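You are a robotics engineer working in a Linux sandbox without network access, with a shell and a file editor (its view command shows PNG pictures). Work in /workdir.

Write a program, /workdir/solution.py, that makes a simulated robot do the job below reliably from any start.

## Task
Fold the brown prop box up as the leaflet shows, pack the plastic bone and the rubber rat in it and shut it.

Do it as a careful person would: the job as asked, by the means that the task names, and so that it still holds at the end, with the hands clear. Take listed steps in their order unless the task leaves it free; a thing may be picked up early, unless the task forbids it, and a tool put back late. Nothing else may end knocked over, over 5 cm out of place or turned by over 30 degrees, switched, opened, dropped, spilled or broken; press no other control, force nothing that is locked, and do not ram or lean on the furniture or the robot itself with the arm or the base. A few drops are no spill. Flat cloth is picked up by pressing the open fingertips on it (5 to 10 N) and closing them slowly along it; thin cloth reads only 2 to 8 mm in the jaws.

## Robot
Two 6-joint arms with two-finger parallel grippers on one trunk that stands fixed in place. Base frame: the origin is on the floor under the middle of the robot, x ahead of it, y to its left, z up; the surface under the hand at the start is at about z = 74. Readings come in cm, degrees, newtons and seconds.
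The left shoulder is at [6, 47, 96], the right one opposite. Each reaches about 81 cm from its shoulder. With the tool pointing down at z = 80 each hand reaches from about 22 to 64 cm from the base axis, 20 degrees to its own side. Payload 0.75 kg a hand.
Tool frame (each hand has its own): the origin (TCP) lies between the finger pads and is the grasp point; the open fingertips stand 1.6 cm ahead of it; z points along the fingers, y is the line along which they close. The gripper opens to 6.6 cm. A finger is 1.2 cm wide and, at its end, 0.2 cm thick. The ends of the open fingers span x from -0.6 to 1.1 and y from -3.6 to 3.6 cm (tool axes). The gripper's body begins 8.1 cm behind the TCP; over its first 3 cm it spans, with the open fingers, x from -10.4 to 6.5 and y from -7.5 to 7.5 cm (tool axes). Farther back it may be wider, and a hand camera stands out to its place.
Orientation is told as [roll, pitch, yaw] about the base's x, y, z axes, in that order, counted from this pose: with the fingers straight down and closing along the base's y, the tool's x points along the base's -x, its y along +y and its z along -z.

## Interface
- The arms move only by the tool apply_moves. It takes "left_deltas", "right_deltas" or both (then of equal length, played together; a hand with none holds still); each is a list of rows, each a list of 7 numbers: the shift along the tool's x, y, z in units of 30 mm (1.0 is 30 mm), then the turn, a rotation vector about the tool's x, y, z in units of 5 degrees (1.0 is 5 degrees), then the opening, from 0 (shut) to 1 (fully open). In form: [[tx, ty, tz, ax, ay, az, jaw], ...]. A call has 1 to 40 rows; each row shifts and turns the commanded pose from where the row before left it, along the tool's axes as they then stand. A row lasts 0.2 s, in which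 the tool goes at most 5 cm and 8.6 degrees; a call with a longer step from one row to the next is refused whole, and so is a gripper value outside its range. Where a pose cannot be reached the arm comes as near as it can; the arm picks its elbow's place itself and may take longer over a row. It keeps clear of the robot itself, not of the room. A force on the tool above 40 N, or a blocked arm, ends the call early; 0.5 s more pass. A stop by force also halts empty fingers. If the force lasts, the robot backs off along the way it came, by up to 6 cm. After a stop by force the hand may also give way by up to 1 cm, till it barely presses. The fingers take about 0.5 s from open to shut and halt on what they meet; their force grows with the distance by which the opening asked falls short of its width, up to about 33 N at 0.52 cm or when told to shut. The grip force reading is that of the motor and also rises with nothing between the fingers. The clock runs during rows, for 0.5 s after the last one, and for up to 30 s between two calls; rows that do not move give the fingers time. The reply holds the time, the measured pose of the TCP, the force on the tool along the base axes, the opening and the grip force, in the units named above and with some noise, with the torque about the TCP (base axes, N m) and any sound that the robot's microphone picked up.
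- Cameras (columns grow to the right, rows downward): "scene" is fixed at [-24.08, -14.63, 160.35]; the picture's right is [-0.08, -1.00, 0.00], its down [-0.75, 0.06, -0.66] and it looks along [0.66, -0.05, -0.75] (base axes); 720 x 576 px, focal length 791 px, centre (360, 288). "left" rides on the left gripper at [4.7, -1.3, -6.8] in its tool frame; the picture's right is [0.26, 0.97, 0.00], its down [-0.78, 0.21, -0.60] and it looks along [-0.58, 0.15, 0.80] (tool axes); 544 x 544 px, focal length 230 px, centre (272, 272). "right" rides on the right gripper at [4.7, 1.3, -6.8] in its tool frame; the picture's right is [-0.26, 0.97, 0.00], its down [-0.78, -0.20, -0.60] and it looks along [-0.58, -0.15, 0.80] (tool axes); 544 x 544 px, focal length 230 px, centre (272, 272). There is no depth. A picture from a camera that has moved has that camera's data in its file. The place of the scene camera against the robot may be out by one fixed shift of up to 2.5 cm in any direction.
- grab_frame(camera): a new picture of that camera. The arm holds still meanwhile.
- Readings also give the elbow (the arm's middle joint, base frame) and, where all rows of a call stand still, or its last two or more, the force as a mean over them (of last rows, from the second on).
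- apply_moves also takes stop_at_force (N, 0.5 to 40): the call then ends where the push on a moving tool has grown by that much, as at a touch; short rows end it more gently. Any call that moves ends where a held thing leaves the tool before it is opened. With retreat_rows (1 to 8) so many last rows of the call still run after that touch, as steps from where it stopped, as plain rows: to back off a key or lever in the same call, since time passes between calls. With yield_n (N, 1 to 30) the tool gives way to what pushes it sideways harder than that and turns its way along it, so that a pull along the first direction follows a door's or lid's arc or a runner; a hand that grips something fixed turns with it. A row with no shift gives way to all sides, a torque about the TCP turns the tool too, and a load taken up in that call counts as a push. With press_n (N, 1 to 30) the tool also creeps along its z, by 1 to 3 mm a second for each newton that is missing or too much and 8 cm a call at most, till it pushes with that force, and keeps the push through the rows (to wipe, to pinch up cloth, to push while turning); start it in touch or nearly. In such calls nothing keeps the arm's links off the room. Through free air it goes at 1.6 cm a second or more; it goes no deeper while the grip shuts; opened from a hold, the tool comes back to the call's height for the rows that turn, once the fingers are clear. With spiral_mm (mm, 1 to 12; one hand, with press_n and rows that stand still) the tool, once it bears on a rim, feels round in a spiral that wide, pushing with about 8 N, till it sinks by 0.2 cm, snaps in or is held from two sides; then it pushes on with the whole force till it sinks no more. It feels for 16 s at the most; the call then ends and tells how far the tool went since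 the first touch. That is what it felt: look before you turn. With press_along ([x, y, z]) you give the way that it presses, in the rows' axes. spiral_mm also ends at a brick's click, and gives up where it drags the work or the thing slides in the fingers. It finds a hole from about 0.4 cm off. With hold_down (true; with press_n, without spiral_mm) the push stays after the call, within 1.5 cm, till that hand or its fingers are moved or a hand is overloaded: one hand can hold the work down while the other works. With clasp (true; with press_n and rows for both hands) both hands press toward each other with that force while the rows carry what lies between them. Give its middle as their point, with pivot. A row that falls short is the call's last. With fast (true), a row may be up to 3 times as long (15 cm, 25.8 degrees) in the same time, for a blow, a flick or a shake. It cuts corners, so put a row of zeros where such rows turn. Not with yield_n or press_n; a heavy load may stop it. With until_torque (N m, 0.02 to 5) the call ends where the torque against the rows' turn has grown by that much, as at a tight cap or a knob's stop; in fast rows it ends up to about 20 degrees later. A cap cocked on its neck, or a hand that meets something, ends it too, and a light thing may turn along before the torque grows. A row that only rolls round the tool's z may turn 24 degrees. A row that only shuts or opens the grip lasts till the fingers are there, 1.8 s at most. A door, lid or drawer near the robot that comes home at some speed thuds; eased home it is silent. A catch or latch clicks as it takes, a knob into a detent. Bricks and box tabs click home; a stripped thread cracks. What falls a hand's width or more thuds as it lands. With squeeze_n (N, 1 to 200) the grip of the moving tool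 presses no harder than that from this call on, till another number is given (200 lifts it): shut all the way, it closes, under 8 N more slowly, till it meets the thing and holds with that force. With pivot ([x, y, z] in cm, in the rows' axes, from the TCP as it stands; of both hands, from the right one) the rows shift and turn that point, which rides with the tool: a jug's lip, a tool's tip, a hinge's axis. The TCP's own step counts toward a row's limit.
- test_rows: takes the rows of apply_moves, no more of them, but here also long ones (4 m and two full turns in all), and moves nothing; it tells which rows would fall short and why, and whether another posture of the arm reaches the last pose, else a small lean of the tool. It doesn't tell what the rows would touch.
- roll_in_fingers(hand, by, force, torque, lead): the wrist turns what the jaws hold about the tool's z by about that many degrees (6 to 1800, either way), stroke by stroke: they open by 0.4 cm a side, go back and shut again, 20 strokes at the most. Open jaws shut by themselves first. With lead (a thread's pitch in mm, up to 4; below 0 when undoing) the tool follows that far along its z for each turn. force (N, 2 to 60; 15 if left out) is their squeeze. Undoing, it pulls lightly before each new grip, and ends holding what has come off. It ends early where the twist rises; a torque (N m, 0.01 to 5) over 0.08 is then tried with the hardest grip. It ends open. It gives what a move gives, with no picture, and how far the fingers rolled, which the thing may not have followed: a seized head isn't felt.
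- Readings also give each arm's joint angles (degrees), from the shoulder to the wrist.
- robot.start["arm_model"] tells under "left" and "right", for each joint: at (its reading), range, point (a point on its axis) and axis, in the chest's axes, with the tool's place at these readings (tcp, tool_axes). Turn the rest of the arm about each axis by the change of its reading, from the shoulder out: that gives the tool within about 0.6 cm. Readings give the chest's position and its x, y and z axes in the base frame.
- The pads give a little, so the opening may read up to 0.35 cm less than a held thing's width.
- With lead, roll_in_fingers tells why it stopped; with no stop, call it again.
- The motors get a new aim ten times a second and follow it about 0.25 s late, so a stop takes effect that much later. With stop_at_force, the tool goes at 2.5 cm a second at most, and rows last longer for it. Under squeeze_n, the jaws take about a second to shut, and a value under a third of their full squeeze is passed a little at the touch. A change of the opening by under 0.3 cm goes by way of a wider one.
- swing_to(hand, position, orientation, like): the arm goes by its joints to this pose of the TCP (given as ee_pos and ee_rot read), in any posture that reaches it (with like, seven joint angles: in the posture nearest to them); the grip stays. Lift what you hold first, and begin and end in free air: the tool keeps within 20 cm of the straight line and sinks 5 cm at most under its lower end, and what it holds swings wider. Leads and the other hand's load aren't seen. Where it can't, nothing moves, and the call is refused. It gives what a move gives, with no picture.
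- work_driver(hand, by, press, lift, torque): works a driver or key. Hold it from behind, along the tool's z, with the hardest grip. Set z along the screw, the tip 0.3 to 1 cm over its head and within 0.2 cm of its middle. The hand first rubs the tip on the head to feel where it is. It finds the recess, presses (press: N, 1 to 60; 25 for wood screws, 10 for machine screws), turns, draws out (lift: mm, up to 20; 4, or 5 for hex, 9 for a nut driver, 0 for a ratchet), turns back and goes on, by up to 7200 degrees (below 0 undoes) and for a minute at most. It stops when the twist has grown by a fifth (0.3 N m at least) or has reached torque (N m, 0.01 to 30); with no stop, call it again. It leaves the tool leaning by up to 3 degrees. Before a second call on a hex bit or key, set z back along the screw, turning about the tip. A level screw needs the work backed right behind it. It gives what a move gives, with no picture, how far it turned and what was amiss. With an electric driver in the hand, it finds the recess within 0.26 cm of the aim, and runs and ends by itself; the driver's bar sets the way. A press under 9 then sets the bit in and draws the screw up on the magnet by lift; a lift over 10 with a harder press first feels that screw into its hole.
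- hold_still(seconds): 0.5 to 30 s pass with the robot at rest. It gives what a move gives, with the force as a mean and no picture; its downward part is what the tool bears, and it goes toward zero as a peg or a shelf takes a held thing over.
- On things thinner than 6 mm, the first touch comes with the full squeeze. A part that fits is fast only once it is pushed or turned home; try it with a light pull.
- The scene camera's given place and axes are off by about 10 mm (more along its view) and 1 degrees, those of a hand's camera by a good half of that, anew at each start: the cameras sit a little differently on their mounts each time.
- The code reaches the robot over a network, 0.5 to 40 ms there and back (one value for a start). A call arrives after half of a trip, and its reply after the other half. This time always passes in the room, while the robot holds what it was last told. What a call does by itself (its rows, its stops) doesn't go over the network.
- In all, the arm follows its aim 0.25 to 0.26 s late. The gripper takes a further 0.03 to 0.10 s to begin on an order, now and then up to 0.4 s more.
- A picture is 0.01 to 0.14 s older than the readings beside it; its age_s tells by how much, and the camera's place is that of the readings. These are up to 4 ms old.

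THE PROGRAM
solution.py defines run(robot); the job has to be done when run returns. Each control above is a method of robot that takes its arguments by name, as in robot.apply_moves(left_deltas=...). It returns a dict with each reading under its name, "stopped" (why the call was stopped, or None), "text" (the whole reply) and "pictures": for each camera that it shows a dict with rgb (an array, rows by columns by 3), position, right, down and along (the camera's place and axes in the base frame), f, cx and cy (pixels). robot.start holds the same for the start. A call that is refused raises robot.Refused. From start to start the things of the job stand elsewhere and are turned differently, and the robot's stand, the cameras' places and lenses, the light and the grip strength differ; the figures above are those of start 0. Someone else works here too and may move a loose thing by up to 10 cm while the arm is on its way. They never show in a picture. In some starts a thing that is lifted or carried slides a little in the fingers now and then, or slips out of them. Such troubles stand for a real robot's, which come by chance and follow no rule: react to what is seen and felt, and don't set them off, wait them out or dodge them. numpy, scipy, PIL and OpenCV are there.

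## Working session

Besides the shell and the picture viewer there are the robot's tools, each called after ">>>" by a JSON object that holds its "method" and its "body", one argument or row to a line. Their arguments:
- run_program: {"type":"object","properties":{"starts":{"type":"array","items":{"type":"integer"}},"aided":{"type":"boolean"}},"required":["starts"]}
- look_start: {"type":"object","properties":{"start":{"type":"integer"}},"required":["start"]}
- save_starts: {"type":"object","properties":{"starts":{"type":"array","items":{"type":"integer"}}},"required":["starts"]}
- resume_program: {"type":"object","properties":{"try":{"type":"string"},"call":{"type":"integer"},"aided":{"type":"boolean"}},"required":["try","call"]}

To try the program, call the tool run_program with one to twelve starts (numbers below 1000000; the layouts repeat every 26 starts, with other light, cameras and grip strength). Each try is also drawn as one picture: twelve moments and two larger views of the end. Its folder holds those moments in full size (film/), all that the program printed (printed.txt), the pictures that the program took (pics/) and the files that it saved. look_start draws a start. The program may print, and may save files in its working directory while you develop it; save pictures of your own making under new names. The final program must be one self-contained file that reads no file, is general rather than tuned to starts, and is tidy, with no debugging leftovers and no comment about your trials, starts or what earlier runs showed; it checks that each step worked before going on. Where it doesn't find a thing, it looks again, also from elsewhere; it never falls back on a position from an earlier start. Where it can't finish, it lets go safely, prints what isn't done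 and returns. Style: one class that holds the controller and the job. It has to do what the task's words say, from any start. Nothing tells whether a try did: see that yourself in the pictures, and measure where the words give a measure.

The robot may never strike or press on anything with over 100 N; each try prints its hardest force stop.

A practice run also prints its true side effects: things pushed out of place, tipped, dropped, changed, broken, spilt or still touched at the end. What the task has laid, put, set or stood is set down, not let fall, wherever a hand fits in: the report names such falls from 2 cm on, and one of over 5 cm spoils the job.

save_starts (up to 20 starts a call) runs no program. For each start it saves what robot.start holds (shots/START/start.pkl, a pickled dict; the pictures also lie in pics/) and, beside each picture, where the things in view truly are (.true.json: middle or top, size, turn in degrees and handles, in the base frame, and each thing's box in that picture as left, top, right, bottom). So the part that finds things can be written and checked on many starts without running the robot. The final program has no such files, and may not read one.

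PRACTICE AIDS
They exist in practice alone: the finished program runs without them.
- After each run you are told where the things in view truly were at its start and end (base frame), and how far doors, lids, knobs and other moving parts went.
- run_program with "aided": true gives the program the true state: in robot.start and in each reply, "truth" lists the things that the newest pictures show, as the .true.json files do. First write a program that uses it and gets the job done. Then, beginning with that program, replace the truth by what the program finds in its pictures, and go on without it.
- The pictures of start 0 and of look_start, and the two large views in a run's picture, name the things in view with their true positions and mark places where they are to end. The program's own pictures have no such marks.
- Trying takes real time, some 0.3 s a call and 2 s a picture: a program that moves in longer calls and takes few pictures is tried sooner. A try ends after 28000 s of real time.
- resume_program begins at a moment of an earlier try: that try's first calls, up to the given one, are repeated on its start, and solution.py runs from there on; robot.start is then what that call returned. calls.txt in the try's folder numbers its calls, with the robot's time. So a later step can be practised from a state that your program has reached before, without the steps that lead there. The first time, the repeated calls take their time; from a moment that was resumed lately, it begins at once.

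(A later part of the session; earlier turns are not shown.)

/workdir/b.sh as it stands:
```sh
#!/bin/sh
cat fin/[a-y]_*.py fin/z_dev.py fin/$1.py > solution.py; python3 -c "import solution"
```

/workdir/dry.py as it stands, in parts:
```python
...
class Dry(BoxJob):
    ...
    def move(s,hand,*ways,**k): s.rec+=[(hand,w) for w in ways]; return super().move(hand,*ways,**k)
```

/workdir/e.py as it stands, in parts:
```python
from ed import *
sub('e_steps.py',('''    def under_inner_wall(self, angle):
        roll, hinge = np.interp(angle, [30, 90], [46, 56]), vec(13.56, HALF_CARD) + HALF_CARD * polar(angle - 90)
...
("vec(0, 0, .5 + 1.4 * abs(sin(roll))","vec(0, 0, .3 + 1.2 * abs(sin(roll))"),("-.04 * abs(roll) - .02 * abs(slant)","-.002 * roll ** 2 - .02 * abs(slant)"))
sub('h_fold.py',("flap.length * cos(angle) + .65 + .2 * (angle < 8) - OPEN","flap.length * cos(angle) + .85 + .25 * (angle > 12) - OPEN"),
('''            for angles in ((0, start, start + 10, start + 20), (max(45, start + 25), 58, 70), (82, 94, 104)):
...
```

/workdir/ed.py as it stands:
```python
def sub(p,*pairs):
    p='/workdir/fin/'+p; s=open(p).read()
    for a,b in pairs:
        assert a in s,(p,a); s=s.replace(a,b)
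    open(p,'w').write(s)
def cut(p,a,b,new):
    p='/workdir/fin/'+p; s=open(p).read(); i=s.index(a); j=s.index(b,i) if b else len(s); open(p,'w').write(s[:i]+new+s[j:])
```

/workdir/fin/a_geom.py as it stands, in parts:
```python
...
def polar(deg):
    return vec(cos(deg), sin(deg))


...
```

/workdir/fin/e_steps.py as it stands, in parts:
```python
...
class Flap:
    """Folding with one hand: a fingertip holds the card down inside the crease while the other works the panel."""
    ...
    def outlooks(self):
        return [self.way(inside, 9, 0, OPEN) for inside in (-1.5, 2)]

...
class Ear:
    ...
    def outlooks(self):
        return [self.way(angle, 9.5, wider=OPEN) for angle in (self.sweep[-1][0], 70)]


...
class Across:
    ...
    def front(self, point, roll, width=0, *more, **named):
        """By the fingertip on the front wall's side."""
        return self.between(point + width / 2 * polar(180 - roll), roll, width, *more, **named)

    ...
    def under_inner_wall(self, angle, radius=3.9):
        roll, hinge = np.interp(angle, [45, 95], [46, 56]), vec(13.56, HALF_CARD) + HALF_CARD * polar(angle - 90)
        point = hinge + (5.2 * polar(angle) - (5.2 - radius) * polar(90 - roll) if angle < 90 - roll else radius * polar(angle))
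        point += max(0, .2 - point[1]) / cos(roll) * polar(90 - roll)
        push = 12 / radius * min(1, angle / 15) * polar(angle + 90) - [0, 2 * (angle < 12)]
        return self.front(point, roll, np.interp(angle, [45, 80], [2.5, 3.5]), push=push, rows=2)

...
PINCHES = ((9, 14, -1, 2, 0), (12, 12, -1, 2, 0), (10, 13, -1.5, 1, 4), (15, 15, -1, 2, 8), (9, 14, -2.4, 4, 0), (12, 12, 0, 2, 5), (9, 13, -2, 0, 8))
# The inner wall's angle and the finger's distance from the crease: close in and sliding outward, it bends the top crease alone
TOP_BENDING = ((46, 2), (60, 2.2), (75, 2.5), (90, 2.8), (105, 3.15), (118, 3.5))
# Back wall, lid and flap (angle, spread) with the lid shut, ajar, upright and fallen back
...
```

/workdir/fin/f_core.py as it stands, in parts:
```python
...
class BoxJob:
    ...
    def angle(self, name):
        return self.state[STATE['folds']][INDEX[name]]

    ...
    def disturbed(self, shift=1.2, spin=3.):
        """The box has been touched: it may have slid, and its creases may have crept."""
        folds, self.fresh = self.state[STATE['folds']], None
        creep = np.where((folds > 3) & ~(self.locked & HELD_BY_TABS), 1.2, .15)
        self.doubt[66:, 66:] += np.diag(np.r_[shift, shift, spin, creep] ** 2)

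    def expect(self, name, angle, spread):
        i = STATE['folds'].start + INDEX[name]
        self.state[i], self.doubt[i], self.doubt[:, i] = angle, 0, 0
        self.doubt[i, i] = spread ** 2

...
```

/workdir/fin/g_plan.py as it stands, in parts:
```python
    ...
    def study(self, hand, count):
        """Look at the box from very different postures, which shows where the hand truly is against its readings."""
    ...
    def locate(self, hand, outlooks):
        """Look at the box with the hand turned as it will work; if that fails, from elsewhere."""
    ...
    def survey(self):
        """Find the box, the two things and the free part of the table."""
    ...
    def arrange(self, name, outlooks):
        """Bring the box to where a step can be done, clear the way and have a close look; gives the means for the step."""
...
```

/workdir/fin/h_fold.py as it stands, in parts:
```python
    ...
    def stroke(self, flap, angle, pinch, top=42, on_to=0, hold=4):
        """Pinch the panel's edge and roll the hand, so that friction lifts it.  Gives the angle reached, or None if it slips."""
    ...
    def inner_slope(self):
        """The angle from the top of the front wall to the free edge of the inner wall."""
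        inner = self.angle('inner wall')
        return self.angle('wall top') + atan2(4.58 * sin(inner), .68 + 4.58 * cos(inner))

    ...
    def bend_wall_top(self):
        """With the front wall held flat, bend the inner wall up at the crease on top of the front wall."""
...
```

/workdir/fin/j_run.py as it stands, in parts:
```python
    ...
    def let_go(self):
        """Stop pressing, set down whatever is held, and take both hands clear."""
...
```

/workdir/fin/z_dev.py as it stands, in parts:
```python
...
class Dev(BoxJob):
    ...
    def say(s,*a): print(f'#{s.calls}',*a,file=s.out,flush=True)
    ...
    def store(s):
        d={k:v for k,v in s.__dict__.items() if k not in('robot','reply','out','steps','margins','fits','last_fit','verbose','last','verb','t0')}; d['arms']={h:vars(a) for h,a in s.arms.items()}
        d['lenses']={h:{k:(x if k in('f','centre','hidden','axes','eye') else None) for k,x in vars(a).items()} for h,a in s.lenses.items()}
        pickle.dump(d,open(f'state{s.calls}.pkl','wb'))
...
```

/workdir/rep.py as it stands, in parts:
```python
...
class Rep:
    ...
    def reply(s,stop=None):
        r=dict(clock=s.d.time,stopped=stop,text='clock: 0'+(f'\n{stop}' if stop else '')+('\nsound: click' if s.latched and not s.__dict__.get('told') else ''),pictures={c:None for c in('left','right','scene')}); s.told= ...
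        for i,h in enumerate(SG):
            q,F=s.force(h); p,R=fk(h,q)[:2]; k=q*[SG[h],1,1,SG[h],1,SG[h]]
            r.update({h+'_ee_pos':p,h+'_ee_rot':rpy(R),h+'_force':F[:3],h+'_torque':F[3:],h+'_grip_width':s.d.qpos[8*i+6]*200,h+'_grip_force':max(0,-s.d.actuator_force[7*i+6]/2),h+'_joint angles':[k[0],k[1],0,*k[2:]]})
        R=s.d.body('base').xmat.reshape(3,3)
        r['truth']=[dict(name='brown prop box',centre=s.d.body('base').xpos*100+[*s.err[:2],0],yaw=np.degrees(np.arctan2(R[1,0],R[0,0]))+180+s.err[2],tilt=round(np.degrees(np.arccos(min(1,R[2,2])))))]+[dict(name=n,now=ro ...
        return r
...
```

```bash
cd /workdir; for d in runs/074_start*; do echo $d; awk '/== 8 /{f=1} /== 9 /{f=0} f' $d/log.txt | grep -E '^#[0-9]+ +l \(' | tail -5 | head -4 | sed -E 's/ r\([^)]*\)//; s/ j[0-9.]+ w[0-9.]+//; s/^#[0-9]+ +l//' | cut -c1-100; done; grep -n "FRICTION =\|STIFFNESS =" fin/*.py; grep -n -A22 "def bend_wall_top" runs/074_start0/solution.py | tail -16;  grep -n -A8 "def under_inner_wall" runs/074_start0/solution.py; grep -n -B1 -A2 "^PINCHING" runs/078_start4/solution.py; grep -n "inward" runs/078_start4/solution.py
```

```text
runs/074_start0
 (-3.1,19.2,1.0) e(-0.1,0.1,-0.1) F(-13,8,11)  B(-0.2,-0.2,-0.3)
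 (-2.9,15.5,3.7) e(0.1,-0.2,0.2) F(1,4,-12) wt=19 iw=29 B(-0.2,-0.2,-0.3)
 (-3.2,12.9,3.9) e(-0.2,-0.3,0.2) F(6,3,2) wt=58 B(-0.2,-0.2,-0.3)
 (-3.3,11.0,4.3) e(-0.3,-0.1,-0.3) F(-11,12,6) wt=98 B(-0.2,-0.2,-0.3)
runs/074_start20
 (-3.2,18.9,1.1) e(-0.2,-0.2,0.0) F(-7,8,8)  B(0.1,0.1,0.2)
 (-3.0,15.6,3.3) e(0.0,-0.1,-0.3) F(1,5,-12) wt=13 iw=30 B(0.1,0.2,0.2)
 (-3.0,13.4,3.4) e(0.0,0.1,-0.3) F(6,3,3) wt=40 iw=34 B(0.1,0.1,1.2)
 (-3.3,11.3,4.1) e(-0.3,0.2,-0.5) F(-7,17,7) lfe=67 wt=95 iw=30 B(0.1,0.1,1.2)
runs/074_start23
 (-2.8,19.1,1.1) e(0.2,0.0,0.0) F(-6,17,14)  B(-0.7,0.0,0.2)
 (-3.1,15.6,3.6) e(-0.1,-0.1,0.1) F(-2,6,-9) wt=14 iw=35 B(-0.7,0.0,0.2)
 (-3.1,13.0,4.6) e(-0.1,-0.3,0.8) F(6,-8,-9) wt=48 iw=48 B(-0.7,0.0,0.2)
 (-3.1,11.3,4.2) e(-0.1,0.1,-0.4) F(-6,23,12) wt=86 B(-0.7,0.0,0.2)
runs/074_start24
 (-2.8,18.9,1.0) e(0.2,-0.2,-0.1) F(-6,5,7)  B(0.3,-0.4,-0.8)
 (-2.9,15.5,3.6) e(0.1,-0.2,0.1) F(-1,6,-11) wt=15 iw=34 B(0.3,-0.4,-0.8)
 (-3.2,13.0,3.9) e(-0.2,-0.3,0.1) F(3,3,4) wt=49 iw=42 B(0.3,-0.4,-0.8)
 (-3.2,11.1,4.4) e(-0.2,-0.1,-0.2) F(-6,11,6) wt=89 iw=39 B(0.3,-0.4,-0.8)
runs/074_start29
runs/074_start31
 (-2.8,19.3,1.2) e(0.2,0.2,0.1) F(-4,17,14)  B(0.0,-0.4,-0.1)
 (-2.9,15.7,3.7) e(0.1,0.0,0.1) F(0,1,-10) wt=16 iw=28 B(0.0,-0.4,-0.1)
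 (-3.0,12.9,5.0) e(0.0,-0.4,1.2) F(3,-7,-6) wt=51 iw=36 B(0.0,-0.4,-0.1)
 (-3.1,11.2,4.4) e(-0.1,0.0,-0.2) F(-2,17,12) wt=86 B(0.0,-0.4,-0.1)
runs/074_start36
 (-2.9,19.4,1.2) e(0.1,0.3,0.1) F(-7,16,10)  B(-0.7,0.2,0.6)
 (-2.9,15.8,3.5) e(0.1,0.0,0.0) F(1,2,-12) wt=12 iw=32 B(-0.7,0.3,0.6)
 (-3.0,13.0,4.9) e(0.0,-0.3,1.1) F(8,-9,-8) wt=37 iw=57 B(-0.6,0.3,0.6)
 (-3.0,11.3,4.2) e(0.0,0.1,-0.4) F(-5,19,8) iw=97 B(-0.6,0.2,0.6)
runs/074_start37
 (-3.1,19.5,1.1) e(-0.1,0.4,0.0) F(-8,14,15)  B(0.3,0.2,1.3)
 (-3.1,15.8,3.5) e(-0.1,0.1,0.0) F(-1,5,-13) wt=11 iw=34 B(0.3,0.2,1.3)
 (-3.1,13.2,3.7) e(-0.1,0.0,0.0) F(4,0,3) wt=40 iw=45 B(0.3,0.2,1.3)
 (-3.2,11.4,4.3) e(-0.2,0.2,-0.3) F(-8,17,7) wt=82 iw=42 B(0.3,0.2,1.3)
runs/074_start40
 (-2.9,19.4,1.1) e(0.1,0.2,0.0) F(-6,14,12)  B(-0.7,0.2,0.0)
 (-2.8,15.8,3.7) e(0.2,0.0,0.2) F(0,3,-11) wt=14 iw=34 B(-0.7,0.2,0.0)
 (-3.0,12.7,5.1) e(0.0,-0.5,1.4) F(5,-7,-5) wt=39 iw=59 B(-0.7,0.2,0.0)
 (-3.1,11.3,4.2) e(-0.1,0.2,-0.4) F(-6,19,8) iw=94 B(-0.7,0.2,0.0)
runs/074_start48
 (-2.9,19.2,1.0) e(0.1,0.0,-0.1) F(-4,16,15)  B(-0.3,0.9,1.0)
 (-3.1,15.7,3.3) e(-0.1,-0.1,-0.3) F(0,4,-11) wt=12 iw=31 B(-0.3,0.9,1.0)
 (-3.0,12.9,4.4) e(0.0,-0.4,0.6) F(3,-7,-8) wt=54 iw=35 B(-0.3,0.9,1.0)
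 (-3.0,11.4,4.0) e(0.0,0.2,-0.6) F(-6,20,10) wt=92 B(-0.3,0.9,1.0)
runs/074_start51
 (-2.9,19.4,1.0) e(0.1,0.3,-0.1) F(-6,17,13)  B(-0.6,-0.4,-0.7)
 (-2.9,15.8,3.4) e(0.1,0.1,-0.1) F(2,-2,-10) wt=14 iw=30 B(-0.6,-0.4,-0.7)
 (-3.0,13.1,4.3) e(0.0,-0.2,0.6) F(7,-11,-10) wt=41 iw=50 B(-0.6,-0.4,-0.7)
 (-3.0,11.3,4.2) e(0.0,0.1,-0.4) F(-5,19,9) wt=79 B(-0.6,-0.4,-0.7)
runs/074_start9
 (-2.7,19.8,1.1) e(0.3,0.7,0.0) F(-5,15,14)  B(-0.2,-0.2,-1.0)
 (-2.6,16.1,3.6) e(0.4,0.4,0.1) F(1,7,-12) wt=12 iw=32 B(-0.2,-0.2,-1.0)
 (-2.7,13.6,3.7) e(0.3,0.4,-0.1) F(2,1,4) wt=39 iw=40 B(-0.1,-0.2,0.0)
 (-2.7,11.5,4.3) e(0.3,0.4,-0.3) F(-4,10,4) wt=92 iw=34 B(-0.1,-0.2,0.0)
fin/a_geom.py:100:STIFFNESS = vec(1.4, 4.2, 5, .8, 1.2, .17)      # N m per degree of each joint
fin/a_geom.py:101:FRICTION = vec(.15, 1.14, .4, .15, .28, .17)    # degrees by which each joint trails
1817-            self.locate('left', left.front_outlooks())
1818-            start = self.inner_slope()
1819-            self.move('left', left.front((22, 7), 46, 2.5), left.front((21, 2), 46, 2.5), left.front((20, .2), 46, 2.5, push=(0, -2), rows=4))
1820-            self.move('left', *map(left.under_inner_wall, np.r_[0, np.linspace(min(start, 42), 42, 4)]), learn=False)
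1821-            for places in (TOP_BENDING[:3], TOP_BENDING[3:]):
1822-                self.move('left', *(left.under_inner_wall(*place) for place in places), learn=False)
1823-            self.wait(5)
1824-            self.move('left', left.under_inner_wall(90), left.under_inner_wall(60), left.front((20, 3), 50, 3.5),
1825-                      left.front((20, 8), 46, 3.5), learn=False)
1826-            self.lift_off('right')
1827-            self.sprung_back('wall top', start, 96)
1828-            self.expect('inner wall', 15, 4)
1829-            self.locate('left', left.front_outlooks())
1830-            if self.inner_slope() > 40:
1831-                return
1832-        raise Stuck('the top of the front wall does not bend')
818:    def under_inner_wall(self, angle, radius=3.9):
819-        roll, hinge = np.interp(angle, [45, 95], [46, 56]), vec(13.56, HALF_CARD) + HALF_CARD * polar(angle - 90)
820-        point = hinge + (5.2 * polar(angle) - (5.2 - radius) * polar(90 - roll) if angle < 90 - roll else radius * polar(angle))
821-        point += max(0, .2 - point[1]) / cos(roll) * polar(90 - roll)
822-        push = 12 / radius * min(1, angle / 15) * polar(angle + 90) - [0, 2 * (angle < 12)]
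823-        return self.front(point, roll, np.interp(angle, [45, 80], [2.5, 3.5]), push=push, rows=2)
824-
825-    def round_inner_wall(self, wall, top, width, out=0, lift=0, rows=2):
826-        roll = max(-5, 85 - top - wall)
896-# The hand's roll, the jaws' bite, and the push downward and towards the crease, as a panel's edge is pinched
897:PINCHING = ((0, .3, 21, 0), (.4, .6, 21, .5), (.8, .9, 21, 1), (1.2, 1.2, 22, 1.5),
898-            (1.8, 1.5, 23, 1.5), (2.6, 1.7, 24, 2), (3.6, 1.8, 25, 2.5), (5, 1.8, 26, 3))
899-# The squeeze, the hand's first roll and its toe-in, tried in turn where a panel's edge is not caught
727:    def way(self, inside, z, roll, width, jaw=None, press=0, rows=1, inward=0):
733:                   np.clip(width if jaw is None else jaw, 0, OPEN), -press * UP - inward * self.out, rows, (1.1 if self.corner > 0 else -.6, 0, 1.7))
1490:        for way, inward, height in product(outlooks, (0, 4, 8), (0, 3, 6, 10)):
1491:            ways.append(way.shifted(height * UP - inward * unit(spot + [0, 2, 0]), jaw=OPEN))
1683:        pinch = [way(level + roll, width, width - bite, press, inward=inward) for roll, bite, press, inward in PINCHING]
1696:                ways.append(way(roll, width, width - 1.5, np.interp(roll, [20, 42], [26, 22]), inward=self.inward(angle)))
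2279:    def inward(s,a): return 3
2317:    if n%2: s.inward=lambda a:3*(a<12)
```

```bash
cd /workdir; cat > p1.py <<'E'
from ed import *
sub('h_fold.py',("""            self.move('left', *map(left.under_inner_wall, np.r_[0, np.linspace(min(start, 42), 42, 4)]), learn=False)
            self.move('left', *(replace(left.under_inner_wall(*TOP_BENDING[0]), rows=rows) for rows in (4, 2)), learn=False)
            for places in (TOP_BENDING[1:3], TOP_BENDING[3:]):
""","""            self.move('left', *map(left.under_inner_wall, np.r_[0, np.linspace(min(start, 34), 34, 4)]), learn=False)
            self.move('left', *(left.front((14.9, .2), 46, 2.5, push=(0, -3), rows=rows) for rows in (5, 2)), learn=False)
            for places in (TOP_BENDING[:3], TOP_BENDING[3:]):
"""))
sub('e_steps.py',("TOP_BENDING = ((46, 2), (60, 2.2), (75, 2.5), (90, 2.8), (105, 3.15), (118, 3.5))","TOP_BENDING = ((46, 1.5), (60, 1.7), (75, 2.1), (90, 2.6), (105, 3.1), (118, 3.5))"),
("push = 12 / radius * min(1, angle / 15) * polar(angle + 90)","push = np.interp(angle, [0, 15, 46, 90], [0, 3, 4, 4.5]) * polar(angle + 90)"))
E
python3 p1.py
cat > fin/x3.py <<'E'
def run(robot):
    s=Dev(robot); s.verb={}; s.last=99; s.survey(); s.study('right',7); s.store(); n=int(os.getcwd().split('start')[-1])
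    def lift():
        caught=0
        for pinch in ((9, 9, -1, 4, 0), *PINCHES) if n%2 else PINCHES[1:]:
            flap, = s.arrange('inner wall', Flap.outlooks)
            lifted = s.stroke(flap, max(0, s.inner_slope()), pinch, top=30, hold=3) is not None
            s.disturbed(); caught+=lifted
            for name in ('wall top', 'inner wall'): s.expect(name, s.angle(name) + 3 * lifted, 3.5)
            s.locate('right', flap.outlooks())
            if caught>=(1 if n%2 else 2): return
    s.lift_inner_edge=lift
    s.cap=520
    s.say('== 1',f't={s.reply["clock"]:.0f}')
    try:
        s.verbose=0
        hold=s.hold
        def h2(*a): hold(*a); s.verbose=2
        s.hold=h2
        s.bend_wall_top()
    except Stuck as e: s.say('STUCK',e); s.let_go()
    except StopIteration: pass
    s.say('== 2',f't={s.reply["clock"]:.0f}')
E
python3 t1.py "wall top" 2>&1 | tail -5; ./b.sh x3
```

```text
wall top 202 {'ok': 13, 'limit': 1} (array([ 40., -16.,  12.]), 'lim', array([39., 47., 86., 49., 50., -3.]), array([-50.,  23., 115., -80.,  18.,  11.]))
```

>>> {"method": "run_program", "body": {
  "starts": [2,6,36,40,48,62,21,51,29,13,23,31],
  "aided": true
}}

```text
start 2: the program ran to its end; ended at 267 s after 126 calls; force stops 0; side effects: none; picture: runs/080_start2/film.png
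truly, at the start (base frame, cm): brown prop box middle [48.1, -6.6, 74.1], turned 177.0 degrees; plastic bone middle [30.3, 10.6, 75.2], turned -90.0 degrees; brown prop box inside top [48.1, -6.8, 74.3], turned 177.0 degrees; rubber rat middle [62.1, 10.2, 75.3], turned -44.0 degrees; brown prop box right back ear middle [37.0, -17.2, 74.1], turned to 0.0 degrees (shut 90.0, open 0.0); brown prop box right side middle [37.5, -6.2, 74.1], turned to 0.0 degrees (shut 90.0, open 0.0); brown prop box right front ear middle [38.0, 5.1, 74.1], turned to -0.0 degrees (shut 90.0, open 0.0); brown prop box inner wall middle [48.8, 10.0, 74.1], turned to 0.0 degrees (shut 90.0, open 0.0); brown prop box wall top middle [48.7, 7.3, 74.1], turned to -0.0 degrees (shut 90.0, open 0.0); brown prop box back wall middle [47.6, -17.8, 74.1], turned to -0.0 degrees (shut 90.0, open 0.0); brown prop box right lid wing middle [37.5, -28.2, 74.1], turned to 0.0 degrees (shut 90.0, open 0.0); brown prop box front wall middle [48.6, 4.5, 74.1], turned to -0.0 degrees (shut 90.0, open 0.0); brown prop box lid middle [47.1, -28.3, 74.1], turned to 0.0 degrees (shut 90.0, open 0.0); brown prop box left front ear middle [59.2, 4.1, 74.1], turned to -0.0 degrees (shut 90.0, open 0.0); brown prop box left back ear middle [58.2, -18.2, 74.1], turned to 0.0 degrees (shut 90.0, open 0.0); brown prop box left side middle [58.7, -7.1, 74.1], turned to 0.0 degrees (shut 90.0, open 0.0)
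truly, at the end (base frame, cm): brown prop box middle [36.8, -23.3, 74.2], turned -172.0 degrees; plastic bone middle [51.7, 9.4, 75.2], turned -120.0 degrees; brown prop box inside top [36.8, -23.5, 74.3], turned -172.0 degrees; rubber rat middle [42.6, 18.1, 75.3], turned -13.0 degrees; brown prop box inner wall middle [34.7, -8.8, 77.0], turned to 16.7 degrees (shut 90.0, open 0.0); brown prop box front wall middle [35.2, -12.3, 74.1], turned to 0.0 degrees (shut 90.0, open 0.0); brown prop box wall top middle [34.8, -9.7, 74.4], turned to 54.8 degrees (shut 90.0, open 0.0); brown prop box right front ear middle [24.7, -13.7, 74.2], turned to 0.2 degrees (shut 90.0, open 0.0); brown prop box left front ear middle [45.7, -10.7, 74.2], turned to 0.2 degrees (shut 90.0, open 0.0); brown prop box right side middle [26.3, -24.9, 74.2], turned to 0.2 degrees (shut 90.0, open 0.0); brown prop box left side middle [47.3, -21.8, 74.2], turned to 0.4 degrees (shut 90.0, open 0.0); brown prop box back wall middle [38.3, -34.4, 74.2], turned to -0.1 degrees (shut 90.0, open 0.0); brown prop box right back ear middle [27.9, -35.8, 74.2], turned to 0.2 degrees (shut 90.0, open 0.0); brown prop box left back ear middle [48.8, -32.8, 74.2], turned to 0.3 degrees (shut 90.0, open 0.0); brown prop box lid middle [39.9, -44.9, 74.1], turned to 0.1 degrees (shut 90.0, open 0.0); brown prop box right lid wing middle [30.4, -46.5, 74.2], turned to 0.0 degrees (shut 90.0, open 0.0)
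truly, parts that move: brown prop box right back ear turns from 90 (shut) to 0 (open) degrees: 0 at the start, 0 to 0.2 on the way, 0.2 at the end; brown prop box right side turns from 90 (shut) to 0 (open) degrees: 0 at the start, 0 to 0.2 on the way, 0.2 at the end; brown prop box right front ear turns from 90 (shut) to 0 (open) degrees: -0 at the start, -0 to 0.2 on the way, 0.2 at the end; brown prop box inner wall turns from 90 (shut) to 0 (open) degrees: 0 at the start, 0 to 34.2 on the way, 16.7 at the end; brown prop box wall top turns from 90 (shut) to 0 (open) degrees: -0 at the start, -0 to 97.2 on the way, 54.8 at the end; brown prop box back wall turns from 90 (shut) to 0 (open) degrees: -0 at the start, -0.4 to 0.1 on the way, -0.1 at the end; brown prop box right lid wing turns from 90 (shut) to 0 (open) degrees: 0 at the start, 0 to 0 on the way, 0 at the end; brown prop box front wall turns from 90 (shut) to 0 (open) degrees: -0 at the start, -0.5 to 0.2 on the way, 0 at the end

start 6: the program ran to its end; ended at 217 s after 109 calls; force stops 0; side effects: none; picture: runs/080_start6/film.png
truly, at the start (base frame, cm): brown prop box middle [46.8, -8.8, 74.1], turned -173.0 degrees; plastic bone middle [30.3, 12.5, 75.2], turned -115.0 degrees; brown prop box inside top [46.8, -9.0, 74.3], turned -173.0 degrees; rubber rat middle [59.5, 12.9, 75.3], turned 117.0 degrees; brown prop box right back ear middle [37.6, -21.1, 74.1], turned to 0.0 degrees (shut 90.0, open 0.0); brown prop box right side middle [36.2, -10.1, 74.1], turned to 0.0 degrees (shut 90.0, open 0.0); brown prop box back wall middle [48.1, -19.9, 74.1], turned to -0.0 degrees (shut 90.0, open 0.0); brown prop box right lid wing middle [39.8, -31.9, 74.1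], turned to 0.0 degrees (shut 90.0, open 0.0); brown prop box lid middle [49.3, -30.4, 74.1], turned to 0.0 degrees (shut 90.0, open 0.0); brown prop box right front ear middle [34.9, 1.1, 74.1], turned to -0.0 degrees (shut 90.0, open 0.0); brown prop box front wall middle [45.5, 2.2, 74.1], turned to -0.0 degrees (shut 90.0, open 0.0); brown prop box left back ear middle [58.6, -18.6, 74.1], turned to 0.0 degrees (shut 90.0, open 0.0); brown prop box left side middle [57.3, -7.6, 74.1], turned to 0.0 degrees (shut 90.0, open 0.0); brown prop box wall top middle [45.2, 5.0, 74.1], turned to -0.0 degrees (shut 90.0, open 0.0); brown prop box left lid wing middle [58.9, -29.6, 74.1], turned to 0.0 degrees (shut 90.0, open 0.0); brown prop box inner wall middle [44.8, 7.7, 74.1], turned to 0.0 degrees (shut 90.0, open 0.0)
truly, at the end (base frame, cm): brown prop box middle [43.3, -26.1, 74.2], turned -172.0 degrees; plastic bone middle [30.3, 12.5, 75.2], turned -115.0 degrees; brown prop box inside top [43.3, -26.3, 74.3], turned -172.0 degrees; rubber rat middle [59.5, 12.9, 75.3], turned 117.0 degrees; brown prop box inner wall middle [41.1, -11.4, 76.9], turned to 16.3 degrees (shut 90.0, open 0.0); brown prop box front wall middle [41.7, -15.1, 74.1], turned to 0.0 degrees (shut 90.0, open 0.0); brown prop box wall top middle [41.3, -12.5, 74.4], turned to 52.3 degrees (shut 90.0, open 0.0); brown prop box right front ear middle [31.2, -16.6, 74.2], turned to 0.2 degrees (shut 90.0, open 0.0); brown prop box left front ear middle [52.1, -13.4, 74.2], turned to 0.2 degrees (shut 90.0, open 0.0); brown prop box right side middle [32.8, -27.7, 74.2], turned to 0.1 degrees (shut 90.0, open 0.0); brown prop box left side middle [53.8, -24.6, 74.2], turned to 0.2 degrees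 (shut 90.0, open 0.0); brown prop box back wall middle [45.0, -37.1, 74.2], turned to -0.1 degrees (shut 90.0, open 0.0); brown prop box right back ear middle [34.5, -38.7, 74.2], turned to 0.2 degrees (shut 90.0, open 0.0); brown prop box left back ear middle [55.4, -35.5, 74.2], turned to 0.1 degrees (shut 90.0, open 0.0); brown prop box lid middle [46.5, -47.6, 74.1], turned to 0.1 degrees (shut 90.0, open 0.0); leaflet middle [76.3, -11.1, 87.3], turned -91.0 degrees
truly, parts that move: brown prop box right back ear turns from 90 (shut) to 0 (open) degrees: 0 at the start, 0 to 0.2 on the way, 0.2 at the end; brown prop box right side turns from 90 (shut) to 0 (open) degrees: 0 at the start, 0 to 0.1 on the way, 0.1 at the end; brown prop box back wall turns from 90 (shut) to 0 (open) degrees: -0 at the start, -0.4 to -0 on the way, -0.1 at the end; brown prop box right lid wing turns from 90 (shut) to 0 (open) degrees: 0 at the start, 0 to 0.2 on the way, 0.2 at the end; brown prop box lid turns from 90 (shut) to 0 (open) degrees: 0 at the start, 0 to 0.1 on the way, 0.1 at the end; brown prop box right front ear turns from 90 (shut) to 0 (open) degrees: -0 at the start, -0 to 0.2 on the way, 0.2 at the end; brown prop box front wall turns from 90 (shut) to 0 (open) degrees: -0 at the start, -0.2 to 0.2 on the way, 0 at the end; brown prop box left back ear turns from 90 (shut) to 0 (open) degrees: 0 at the start, 0 to 0.2 on the way, 0.1 at the end

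start 36: the program ran to its end; ended at 264 s after 132 calls; force stops 3, the hardest at 40 N; side effects: none; picture: runs/080_start36/film.png
truly, at the start (base frame, cm): brown prop box middle [49.2, -22.3, 74.1], turned 155.0 degrees; plastic bone middle [37.7, 6.2, 75.2], turned 26.0 degrees; brown prop box inside top [49.1, -22.4, 74.3], turned 155.0 degrees; rubber rat middle [52.8, 6.9, 75.3], turned -127.0 degrees; brown prop box back wall middle [44.5, -32.4, 74.1], turned to -0.0 degrees (shut 90.0, open 0.0); brown prop box right back ear middle [34.9, -27.8, 74.1], turned to 0.0 degrees (shut 90.0, open 0.0); brown prop box right side middle [39.6, -17.8, 74.1], turned to 0.0 degrees (shut 90.0, open 0.0); brown prop box left back ear middle [54.1, -36.8, 74.1], turned to 0.0 degrees (shut 90.0, open 0.0); brown prop box left side middle [58.8, -26.8, 74.1], turned to 0.0 degrees (shut 90.0, open 0.0); brown prop box lid middle [40.0, -42.0, 74.1], turned to 0.0 degrees (shut 90.0, open 0.0); brown prop box front wall middle [53.9, -12.2, 74.1], turned to -0.0 degrees (shut 90.0, open 0.0); brown prop box right lid wing middle [31.1, -38.2, 74.1], turned to 0.0 degrees (shut 90.0, open 0.0); brown prop box right front ear middle [44.4, -7.6, 74.1], turned to -0.0 degrees (shut 90.0, open 0.0); brown prop box wall top middle [55.1, -9.7, 74.1], turned to -0.0 degrees (shut 90.0, open 0.0); brown prop box left lid wing middle [48.5, -46.3, 74.1], turned to 0.0 degrees (shut 90.0, open 0.0); brown prop box left front ear middle [63.6, -16.6, 74.1], turned to -0.0 degrees (shut 90.0, open 0.0)
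truly, at the end (base frame, cm): brown prop box middle [42.6, -26.9, 74.2], turned 178.0 degrees; brown prop box inside top [42.6, -27.1, 74.3], turned 178.0 degrees; rubber rat middle [52.8, 6.9, 75.3], turned -127.0 degrees; brown prop box inner wall middle [43.2, -12.3, 77.0], turned to 13.8 degrees (shut 90.0, open 0.0); brown prop box front wall middle [43.0, -15.8, 74.1], turned to 0.0 degrees (shut 90.0, open 0.0); brown prop box wall top middle [43.1, -13.2, 74.5], turned to 58.8 degrees (shut 90.0, open 0.0); brown prop box right front ear middle [32.4, -15.3, 74.2], turned to 0.2 degrees (shut 90.0, open 0.0); brown prop box left front ear middle [53.6, -16.1, 74.2], turned to 0.2 degrees (shut 90.0, open 0.0); brown prop box right side middle [32.0, -26.5, 74.2], turned to 0.3 degrees (shut 90.0, open 0.0); brown prop box left side middle [53.2, -27.4, 74.2], turned to 0.5 degrees (shut 90.0, open 0.0); brown prop box back wall middle [42.1, -38.0, 74.2], turned to -0.1 degrees (shut 90.0, open 0.0); brown prop box right back ear middle [31.5, -37.6, 74.2], turned to 0.4 degrees (shut 90.0, open 0.0); brown prop box left back ear middle [52.7, -38.4, 74.2], turned to 0.3 degrees (shut 90.0, open 0.0); brown prop box lid middle [41.7, -48.6, 74.1], turned to 0.1 degrees (shut 90.0, open 0.0); brown prop box right lid wing middle [32.1, -48.6, 74.2], turned to 0.3 degrees (shut 90.0, open 0.0); brown prop box left lid wing middle [51.2, -49.3, 74.2], turned to 0.2 degrees (shut 90.0, open 0.0)
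truly, parts that move: brown prop box back wall turns from 90 (shut) to 0 (open) degrees: -0 at the start, -0.4 to 0.1 on the way, -0.1 at the end; brown prop box right back ear turns from 90 (shut) to 0 (open) degrees: 0 at the start, 0 to 0.5 on the way, 0.4 at the end; brown prop box right side turns from 90 (shut) to 0 (open) degrees: 0 at the start, 0 to 0.4 on the way, 0.3 at the end; brown prop box left back ear turns from 90 (shut) to 0 (open) degrees: 0 at the start, 0 to 0.3 on the way, 0.3 at the end; brown prop box left side turns from 90 (shut) to 0 (open) degrees: 0 at the start, 0 to 0.6 on the way, 0.5 at the end; brown prop box lid turns from 90 (shut) to 0 (open) degrees: 0 at the start, 0 to 0.2 on the way, 0.1 at the end; brown prop box front wall turns from 90 (shut) to 0 (open) degrees: -0 at the start, -0.2 to 1.2 on the way, 0 at the end; brown prop box right lid wing turns from 90 (shut) to 0 (open) degrees: 0 at the start, 0 to 0.3 on the way, 0.3 at the end

start 40: the program ran to its end; ended at 314 s after 147 calls; force stops 3, the hardest at 45 N; side effects: none; picture: runs/080_start40/film.png
truly, at the start (base frame, cm): brown prop box middle [35.6, -13.0, 74.1], turned 145.0 degrees; plastic bone middle [27.5, 12.4, 75.2], turned -134.0 degrees; brown prop box inside top [35.5, -13.2, 74.3], turned 145.0 degrees; rubber rat middle [53.4, 9.4, 75.3], turned 68.0 degrees; brown prop box right side middle [26.9, -6.9, 74.1], turned to 0.0 degrees (shut 90.0, open 0.0); brown prop box back wall middle [29.2, -22.1, 74.1], turned to -0.0 degrees (shut 90.0, open 0.0); brown prop box right back ear middle [20.5, -16.0, 74.1], turned to 0.0 degrees (shut 90.0, open 0.0); brown prop box left side middle [44.3, -19.1,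 74.1], turned to 0.0 degrees (shut 90.0, open 0.0); brown prop box front wall middle [42.0, -3.9, 74.1], turned to -0.0 degrees (shut 90.0, open 0.0); brown prop box left back ear middle [37.9, -28.2, 74.1], turned to 0.0 degrees (shut 90.0, open 0.0); brown prop box right front ear middle [33.3, 2.3, 74.1], turned to -0.0 degrees (shut 90.0, open 0.0); brown prop box wall top middle [43.6, -1.6, 74.1], turned to -0.0 degrees (shut 90.0, open 0.0); brown prop box left front ear middle [50.7, -9.9, 74.1], turned to -0.0 degrees (shut 90.0, open 0.0); brown prop box inner wall middle [45.1, 0.6, 74.1], turned to 0.0 degrees (shut 90.0, open 0.0); brown prop box lid middle [23.1, -30.8, 74.1], turned to 0.0 degrees (shut 90.0, open 0.0); brown prop box right lid wing middle [15.0, -25.6, 74.1], turned to 0.0 degrees (shut 90.0, open 0.0)
truly, at the end (base frame, cm): brown prop box middle [33.8, -25.8, 74.2], turned 170.0 degrees; plastic bone middle [27.5, 12.4, 75.2], turned -134.0 degrees; brown prop box inside top [33.8, -26.0, 74.3], turned 170.0 degrees; rubber rat middle [53.4, 9.4, 75.3], turned 68.0 degrees; brown prop box inner wall middle [36.4, -11.2, 77.0], turned to 14.5 degrees (shut 90.0, open 0.0); brown prop box front wall middle [35.7, -14.8, 74.1], turned to 0.0 degrees (shut 90.0, open 0.0); brown prop box wall top middle [36.2, -12.2, 74.4], turned to 54.5 degrees (shut 90.0, open 0.0); brown prop box right front ear middle [25.3, -12.9, 74.2], turned to 0.2 degrees (shut 90.0, open 0.0); brown prop box left front ear middle [46.2, -16.5, 74.2], turned to 0.2 degrees (shut 90.0, open 0.0); brown prop box right side middle [23.4, -24.0, 74.2], turned to 0.5 degrees (shut 90.0, open 0.0); brown prop box left side middle [44.3, -27.6, 74.2], turned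 to 0.5 degrees (shut 90.0, open 0.0); brown prop box back wall middle [31.9, -36.8, 74.2], turned to -0.1 degrees (shut 90.0, open 0.0); brown prop box right back ear middle [21.5, -34.9, 74.2], turned to 0.3 degrees (shut 90.0, open 0.0); brown prop box lid middle [30.1, -47.2, 74.1], turned to 0.1 degrees (shut 90.0, open 0.0); brown prop box right lid wing middle [20.6, -45.9, 74.2], turned to 0.3 degrees (shut 90.0, open 0.0); brown prop box left lid wing middle [39.5, -49.2, 74.2], turned to 0.3 degrees (shut 90.0, open 0.0)
truly, parts that move: brown prop box right side turns from 90 (shut) to 0 (open) degrees: 0 at the start, 0 to 0.5 on the way, 0.5 at the end; brown prop box back wall turns from 90 (shut) to 0 (open) degrees: -0 at the start, -0.3 to 0.1 on the way, -0.1 at the end; brown prop box right back ear turns from 90 (shut) to 0 (open) degrees: 0 at the start, 0 to 0.3 on the way, 0.3 at the end; brown prop box left side turns from 90 (shut) to 0 (open) degrees: 0 at the start, 0 to 0.6 on the way, 0.5 at the end; brown prop box front wall turns from 90 (shut) to 0 (open) degrees: -0 at the start, -0.2 to 0.2 on the way, 0 at the end; brown prop box left back ear turns from 90 (shut) to 0 (open) degrees: 0 at the start, 0 to 0.4 on the way, 0.4 at the end; brown prop box right front ear turns from 90 (shut) to 0 (open) degrees: -0 at the start, -0 to 0.2 on the way, 0.2 at the end; brown prop box wall top turns from 90 (shut) to 0 (open) degrees: -0 at the start, -0 to 96.4 on the way, 54.5 at the end

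start 48: the program ran to its end; ended at 237 s after 108 calls; force stops 0; side effects: none; picture: runs/080_start48/film.png
truly, at the start (base frame, cm): brown prop box middle [36.4, -10.3, 74.1], turned 166.0 degrees; plastic bone middle [29.1, 18.3, 75.2], turned -31.0 degrees; brown prop box inside top [36.4, -10.5, 74.3], turned 166.0 degrees; rubber rat middle [47.4, 17.1, 75.3], turned 17.0 degrees; brown prop box inner wall middle [40.6, 5.8, 74.1], turned to 0.0 degrees (shut 90.0, open 0.0); brown prop box right side middle [26.1, -7.6, 74.1], turned to 0.0 degrees (shut 90.0, open 0.0); brown prop box wall top middle [39.9, 3.2, 74.1], turned to -0.0 degrees (shut 90.0, open 0.0); brown prop box right back ear middle [23.4, -18.4, 74.1], turned to 0.0 degrees (shut 90.0, open 0.0); brown prop box right front ear middle [29.0, 3.2, 74.1], turned to -0.0 degrees (shut 90.0, open 0.0); brown prop box front wall middle [39.2, 0.5, 74.1], turned to -0.0 degrees (shut 90.0, open 0.0); brown prop box back wall middle [33.6, -21.1, 74.1], turned to -0.0 degrees (shut 90.0, open 0.0); brown prop box left side middle [46.7, -13.0, 74.1], turned to 0.0 degrees (shut 90.0, open 0.0); brown prop box left front ear middle [49.5, -2.1, 74.1], turned to -0.0 degrees (shut 90.0, open 0.0); brown prop box right lid wing middle [21.6, -29.3, 74.1], turned to 0.0 degrees (shut 90.0, open 0.0); brown prop box left back ear middle [43.9, -23.7, 74.1], turned to 0.0 degrees (shut 90.0, open 0.0); brown prop box lid middle [31.0, -31.3, 74.1], turned to 0.0 degrees (shut 90.0, open 0.0)
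truly, at the end (base frame, cm): brown prop box middle [34.8, -25.3, 74.2], turned 169.0 degrees; plastic bone middle [29.1, 18.3, 75.2], turned -31.0 degrees; brown prop box inside top [34.7, -25.5, 74.3], turned 169.0 degrees; rubber rat middle [47.4, 17.1, 75.3], turned 17.0 degrees; brown prop box inner wall middle [37.4, -10.9, 77.0], turned to 15.5 degrees (shut 90.0, open 0.0); brown prop box front wall middle [36.8, -14.4, 74.1], turned to 0.0 degrees (shut 90.0, open 0.0); brown prop box wall top middle [37.3, -11.8, 74.5], turned to 57.5 degrees (shut 90.0, open 0.0); brown prop box right front ear middle [26.4, -12.3, 74.2], turned to 0.2 degrees (shut 90.0, open 0.0); brown prop box left front ear middle [47.2, -16.2, 74.2], turned to 0.2 degrees (shut 90.0, open 0.0); brown prop box right side middle [24.3, -23.4, 74.2], turned to 0.2 degrees (shut 90.0, open 0.0); brown prop box left side middle [45.2, -27.2, 74.2], turned to 0.3 degrees (shut 90.0, open 0.0); brown prop box back wall middle [32.7, -36.2, 74.2], turned to -0.1 degrees (shut 90.0, open 0.0); brown prop box right back ear middle [22.3, -34.2, 74.2], turned to 0.3 degrees (shut 90.0, open 0.0); brown prop box left back ear middle [43.1, -38.1, 74.2], turned to 0.2 degrees (shut 90.0, open 0.0); brown prop box lid middle [30.8, -46.7, 74.1], turned to 0.1 degrees (shut 90.0, open 0.0); brown prop box right lid wing middle [21.3, -45.2, 74.2], turned to 0.1 degrees (shut 90.0, open 0.0)
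truly, parts that move: brown prop box inner wall turns from 90 (shut) to 0 (open) degrees: 0 at the start, 0 to 33.2 on the way, 15.5 at the end; brown prop box right side turns from 90 (shut) to 0 (open) degrees: 0 at the start, 0 to 0.3 on the way, 0.2 at the end; brown prop box wall top turns from 90 (shut) to 0 (open) degrees: -0 at the start, -1.4 to 100.8 on the way, 57.5 at the end; brown prop box right back ear turns from 90 (shut) to 0 (open) degrees: 0 at the start, 0 to 0.3 on the way, 0.3 at the end; brown prop box right front ear turns from 90 (shut) to 0 (open) degrees: -0 at the start, -0 to 0.2 on the way, 0.2 at the end; brown prop box front wall turns from 90 (shut) to 0 (open) degrees: -0 at the start, -0.7 to 0.2 on the way, 0 at the end; brown prop box back wall turns from 90 (shut) to 0 (open) degrees: -0 at the start, -0.3 to 0.1 on the way, -0.1 at the end; brown prop box left side turns from 90 (shut) to 0 (open) degrees: 0 at the start, 0 to 0.3 on the way, 0.3 at the end

start 62: the program ran to its end; ended at 249 s after 123 calls; force stops 1, the hardest at 40 N; side effects: none; picture: runs/080_start62/film.png
truly, at the start (base frame, cm): brown prop box middle [49.2, -22.3, 74.1], turned 155.0 degrees; plastic bone middle [37.7, 6.2, 75.2], turned 26.0 degrees; brown prop box inside top [49.1, -22.4, 74.3], turned 155.0 degrees; rubber rat middle [52.8, 6.9, 75.3], turned -127.0 degrees; brown prop box right back ear middle [34.9, -27.8, 74.1], turned to 0.0 degrees (shut 90.0, open 0.0); brown prop box back wall middle [44.5, -32.4, 74.1], turned to -0.0 degrees (shut 90.0, open 0.0); brown prop box right side middle [39.6, -17.8, 74.1], turned to 0.0 degrees (shut 90.0, open 0.0); brown prop box right lid wing middle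 [31.1, -38.2, 74.1], turned to 0.0 degrees (shut 90.0, open 0.0); brown prop box lid middle [40.0, -42.0, 74.1], turned to 0.0 degrees (shut 90.0, open 0.0); brown prop box left back ear middle [54.1, -36.8, 74.1], turned to 0.0 degrees (shut 90.0, open 0.0); brown prop box left side middle [58.8, -26.8, 74.1], turned to 0.0 degrees (shut 90.0, open 0.0); brown prop box left lid wing middle [48.5, -46.3, 74.1], turned to 0.0 degrees (shut 90.0, open 0.0); brown prop box right front ear middle [44.4, -7.6, 74.1], turned to -0.0 degrees (shut 90.0, open 0.0); brown prop box front wall middle [53.9, -12.2, 74.1], turned to -0.0 degrees (shut 90.0, open 0.0); brown prop box wall top middle [55.1, -9.7, 74.1], turned to -0.0 degrees (shut 90.0, open 0.0); brown prop box lid flap middle [35.7, -51.1, 74.1], turned to 0.0 degrees (shut 90.0, open 0.0)
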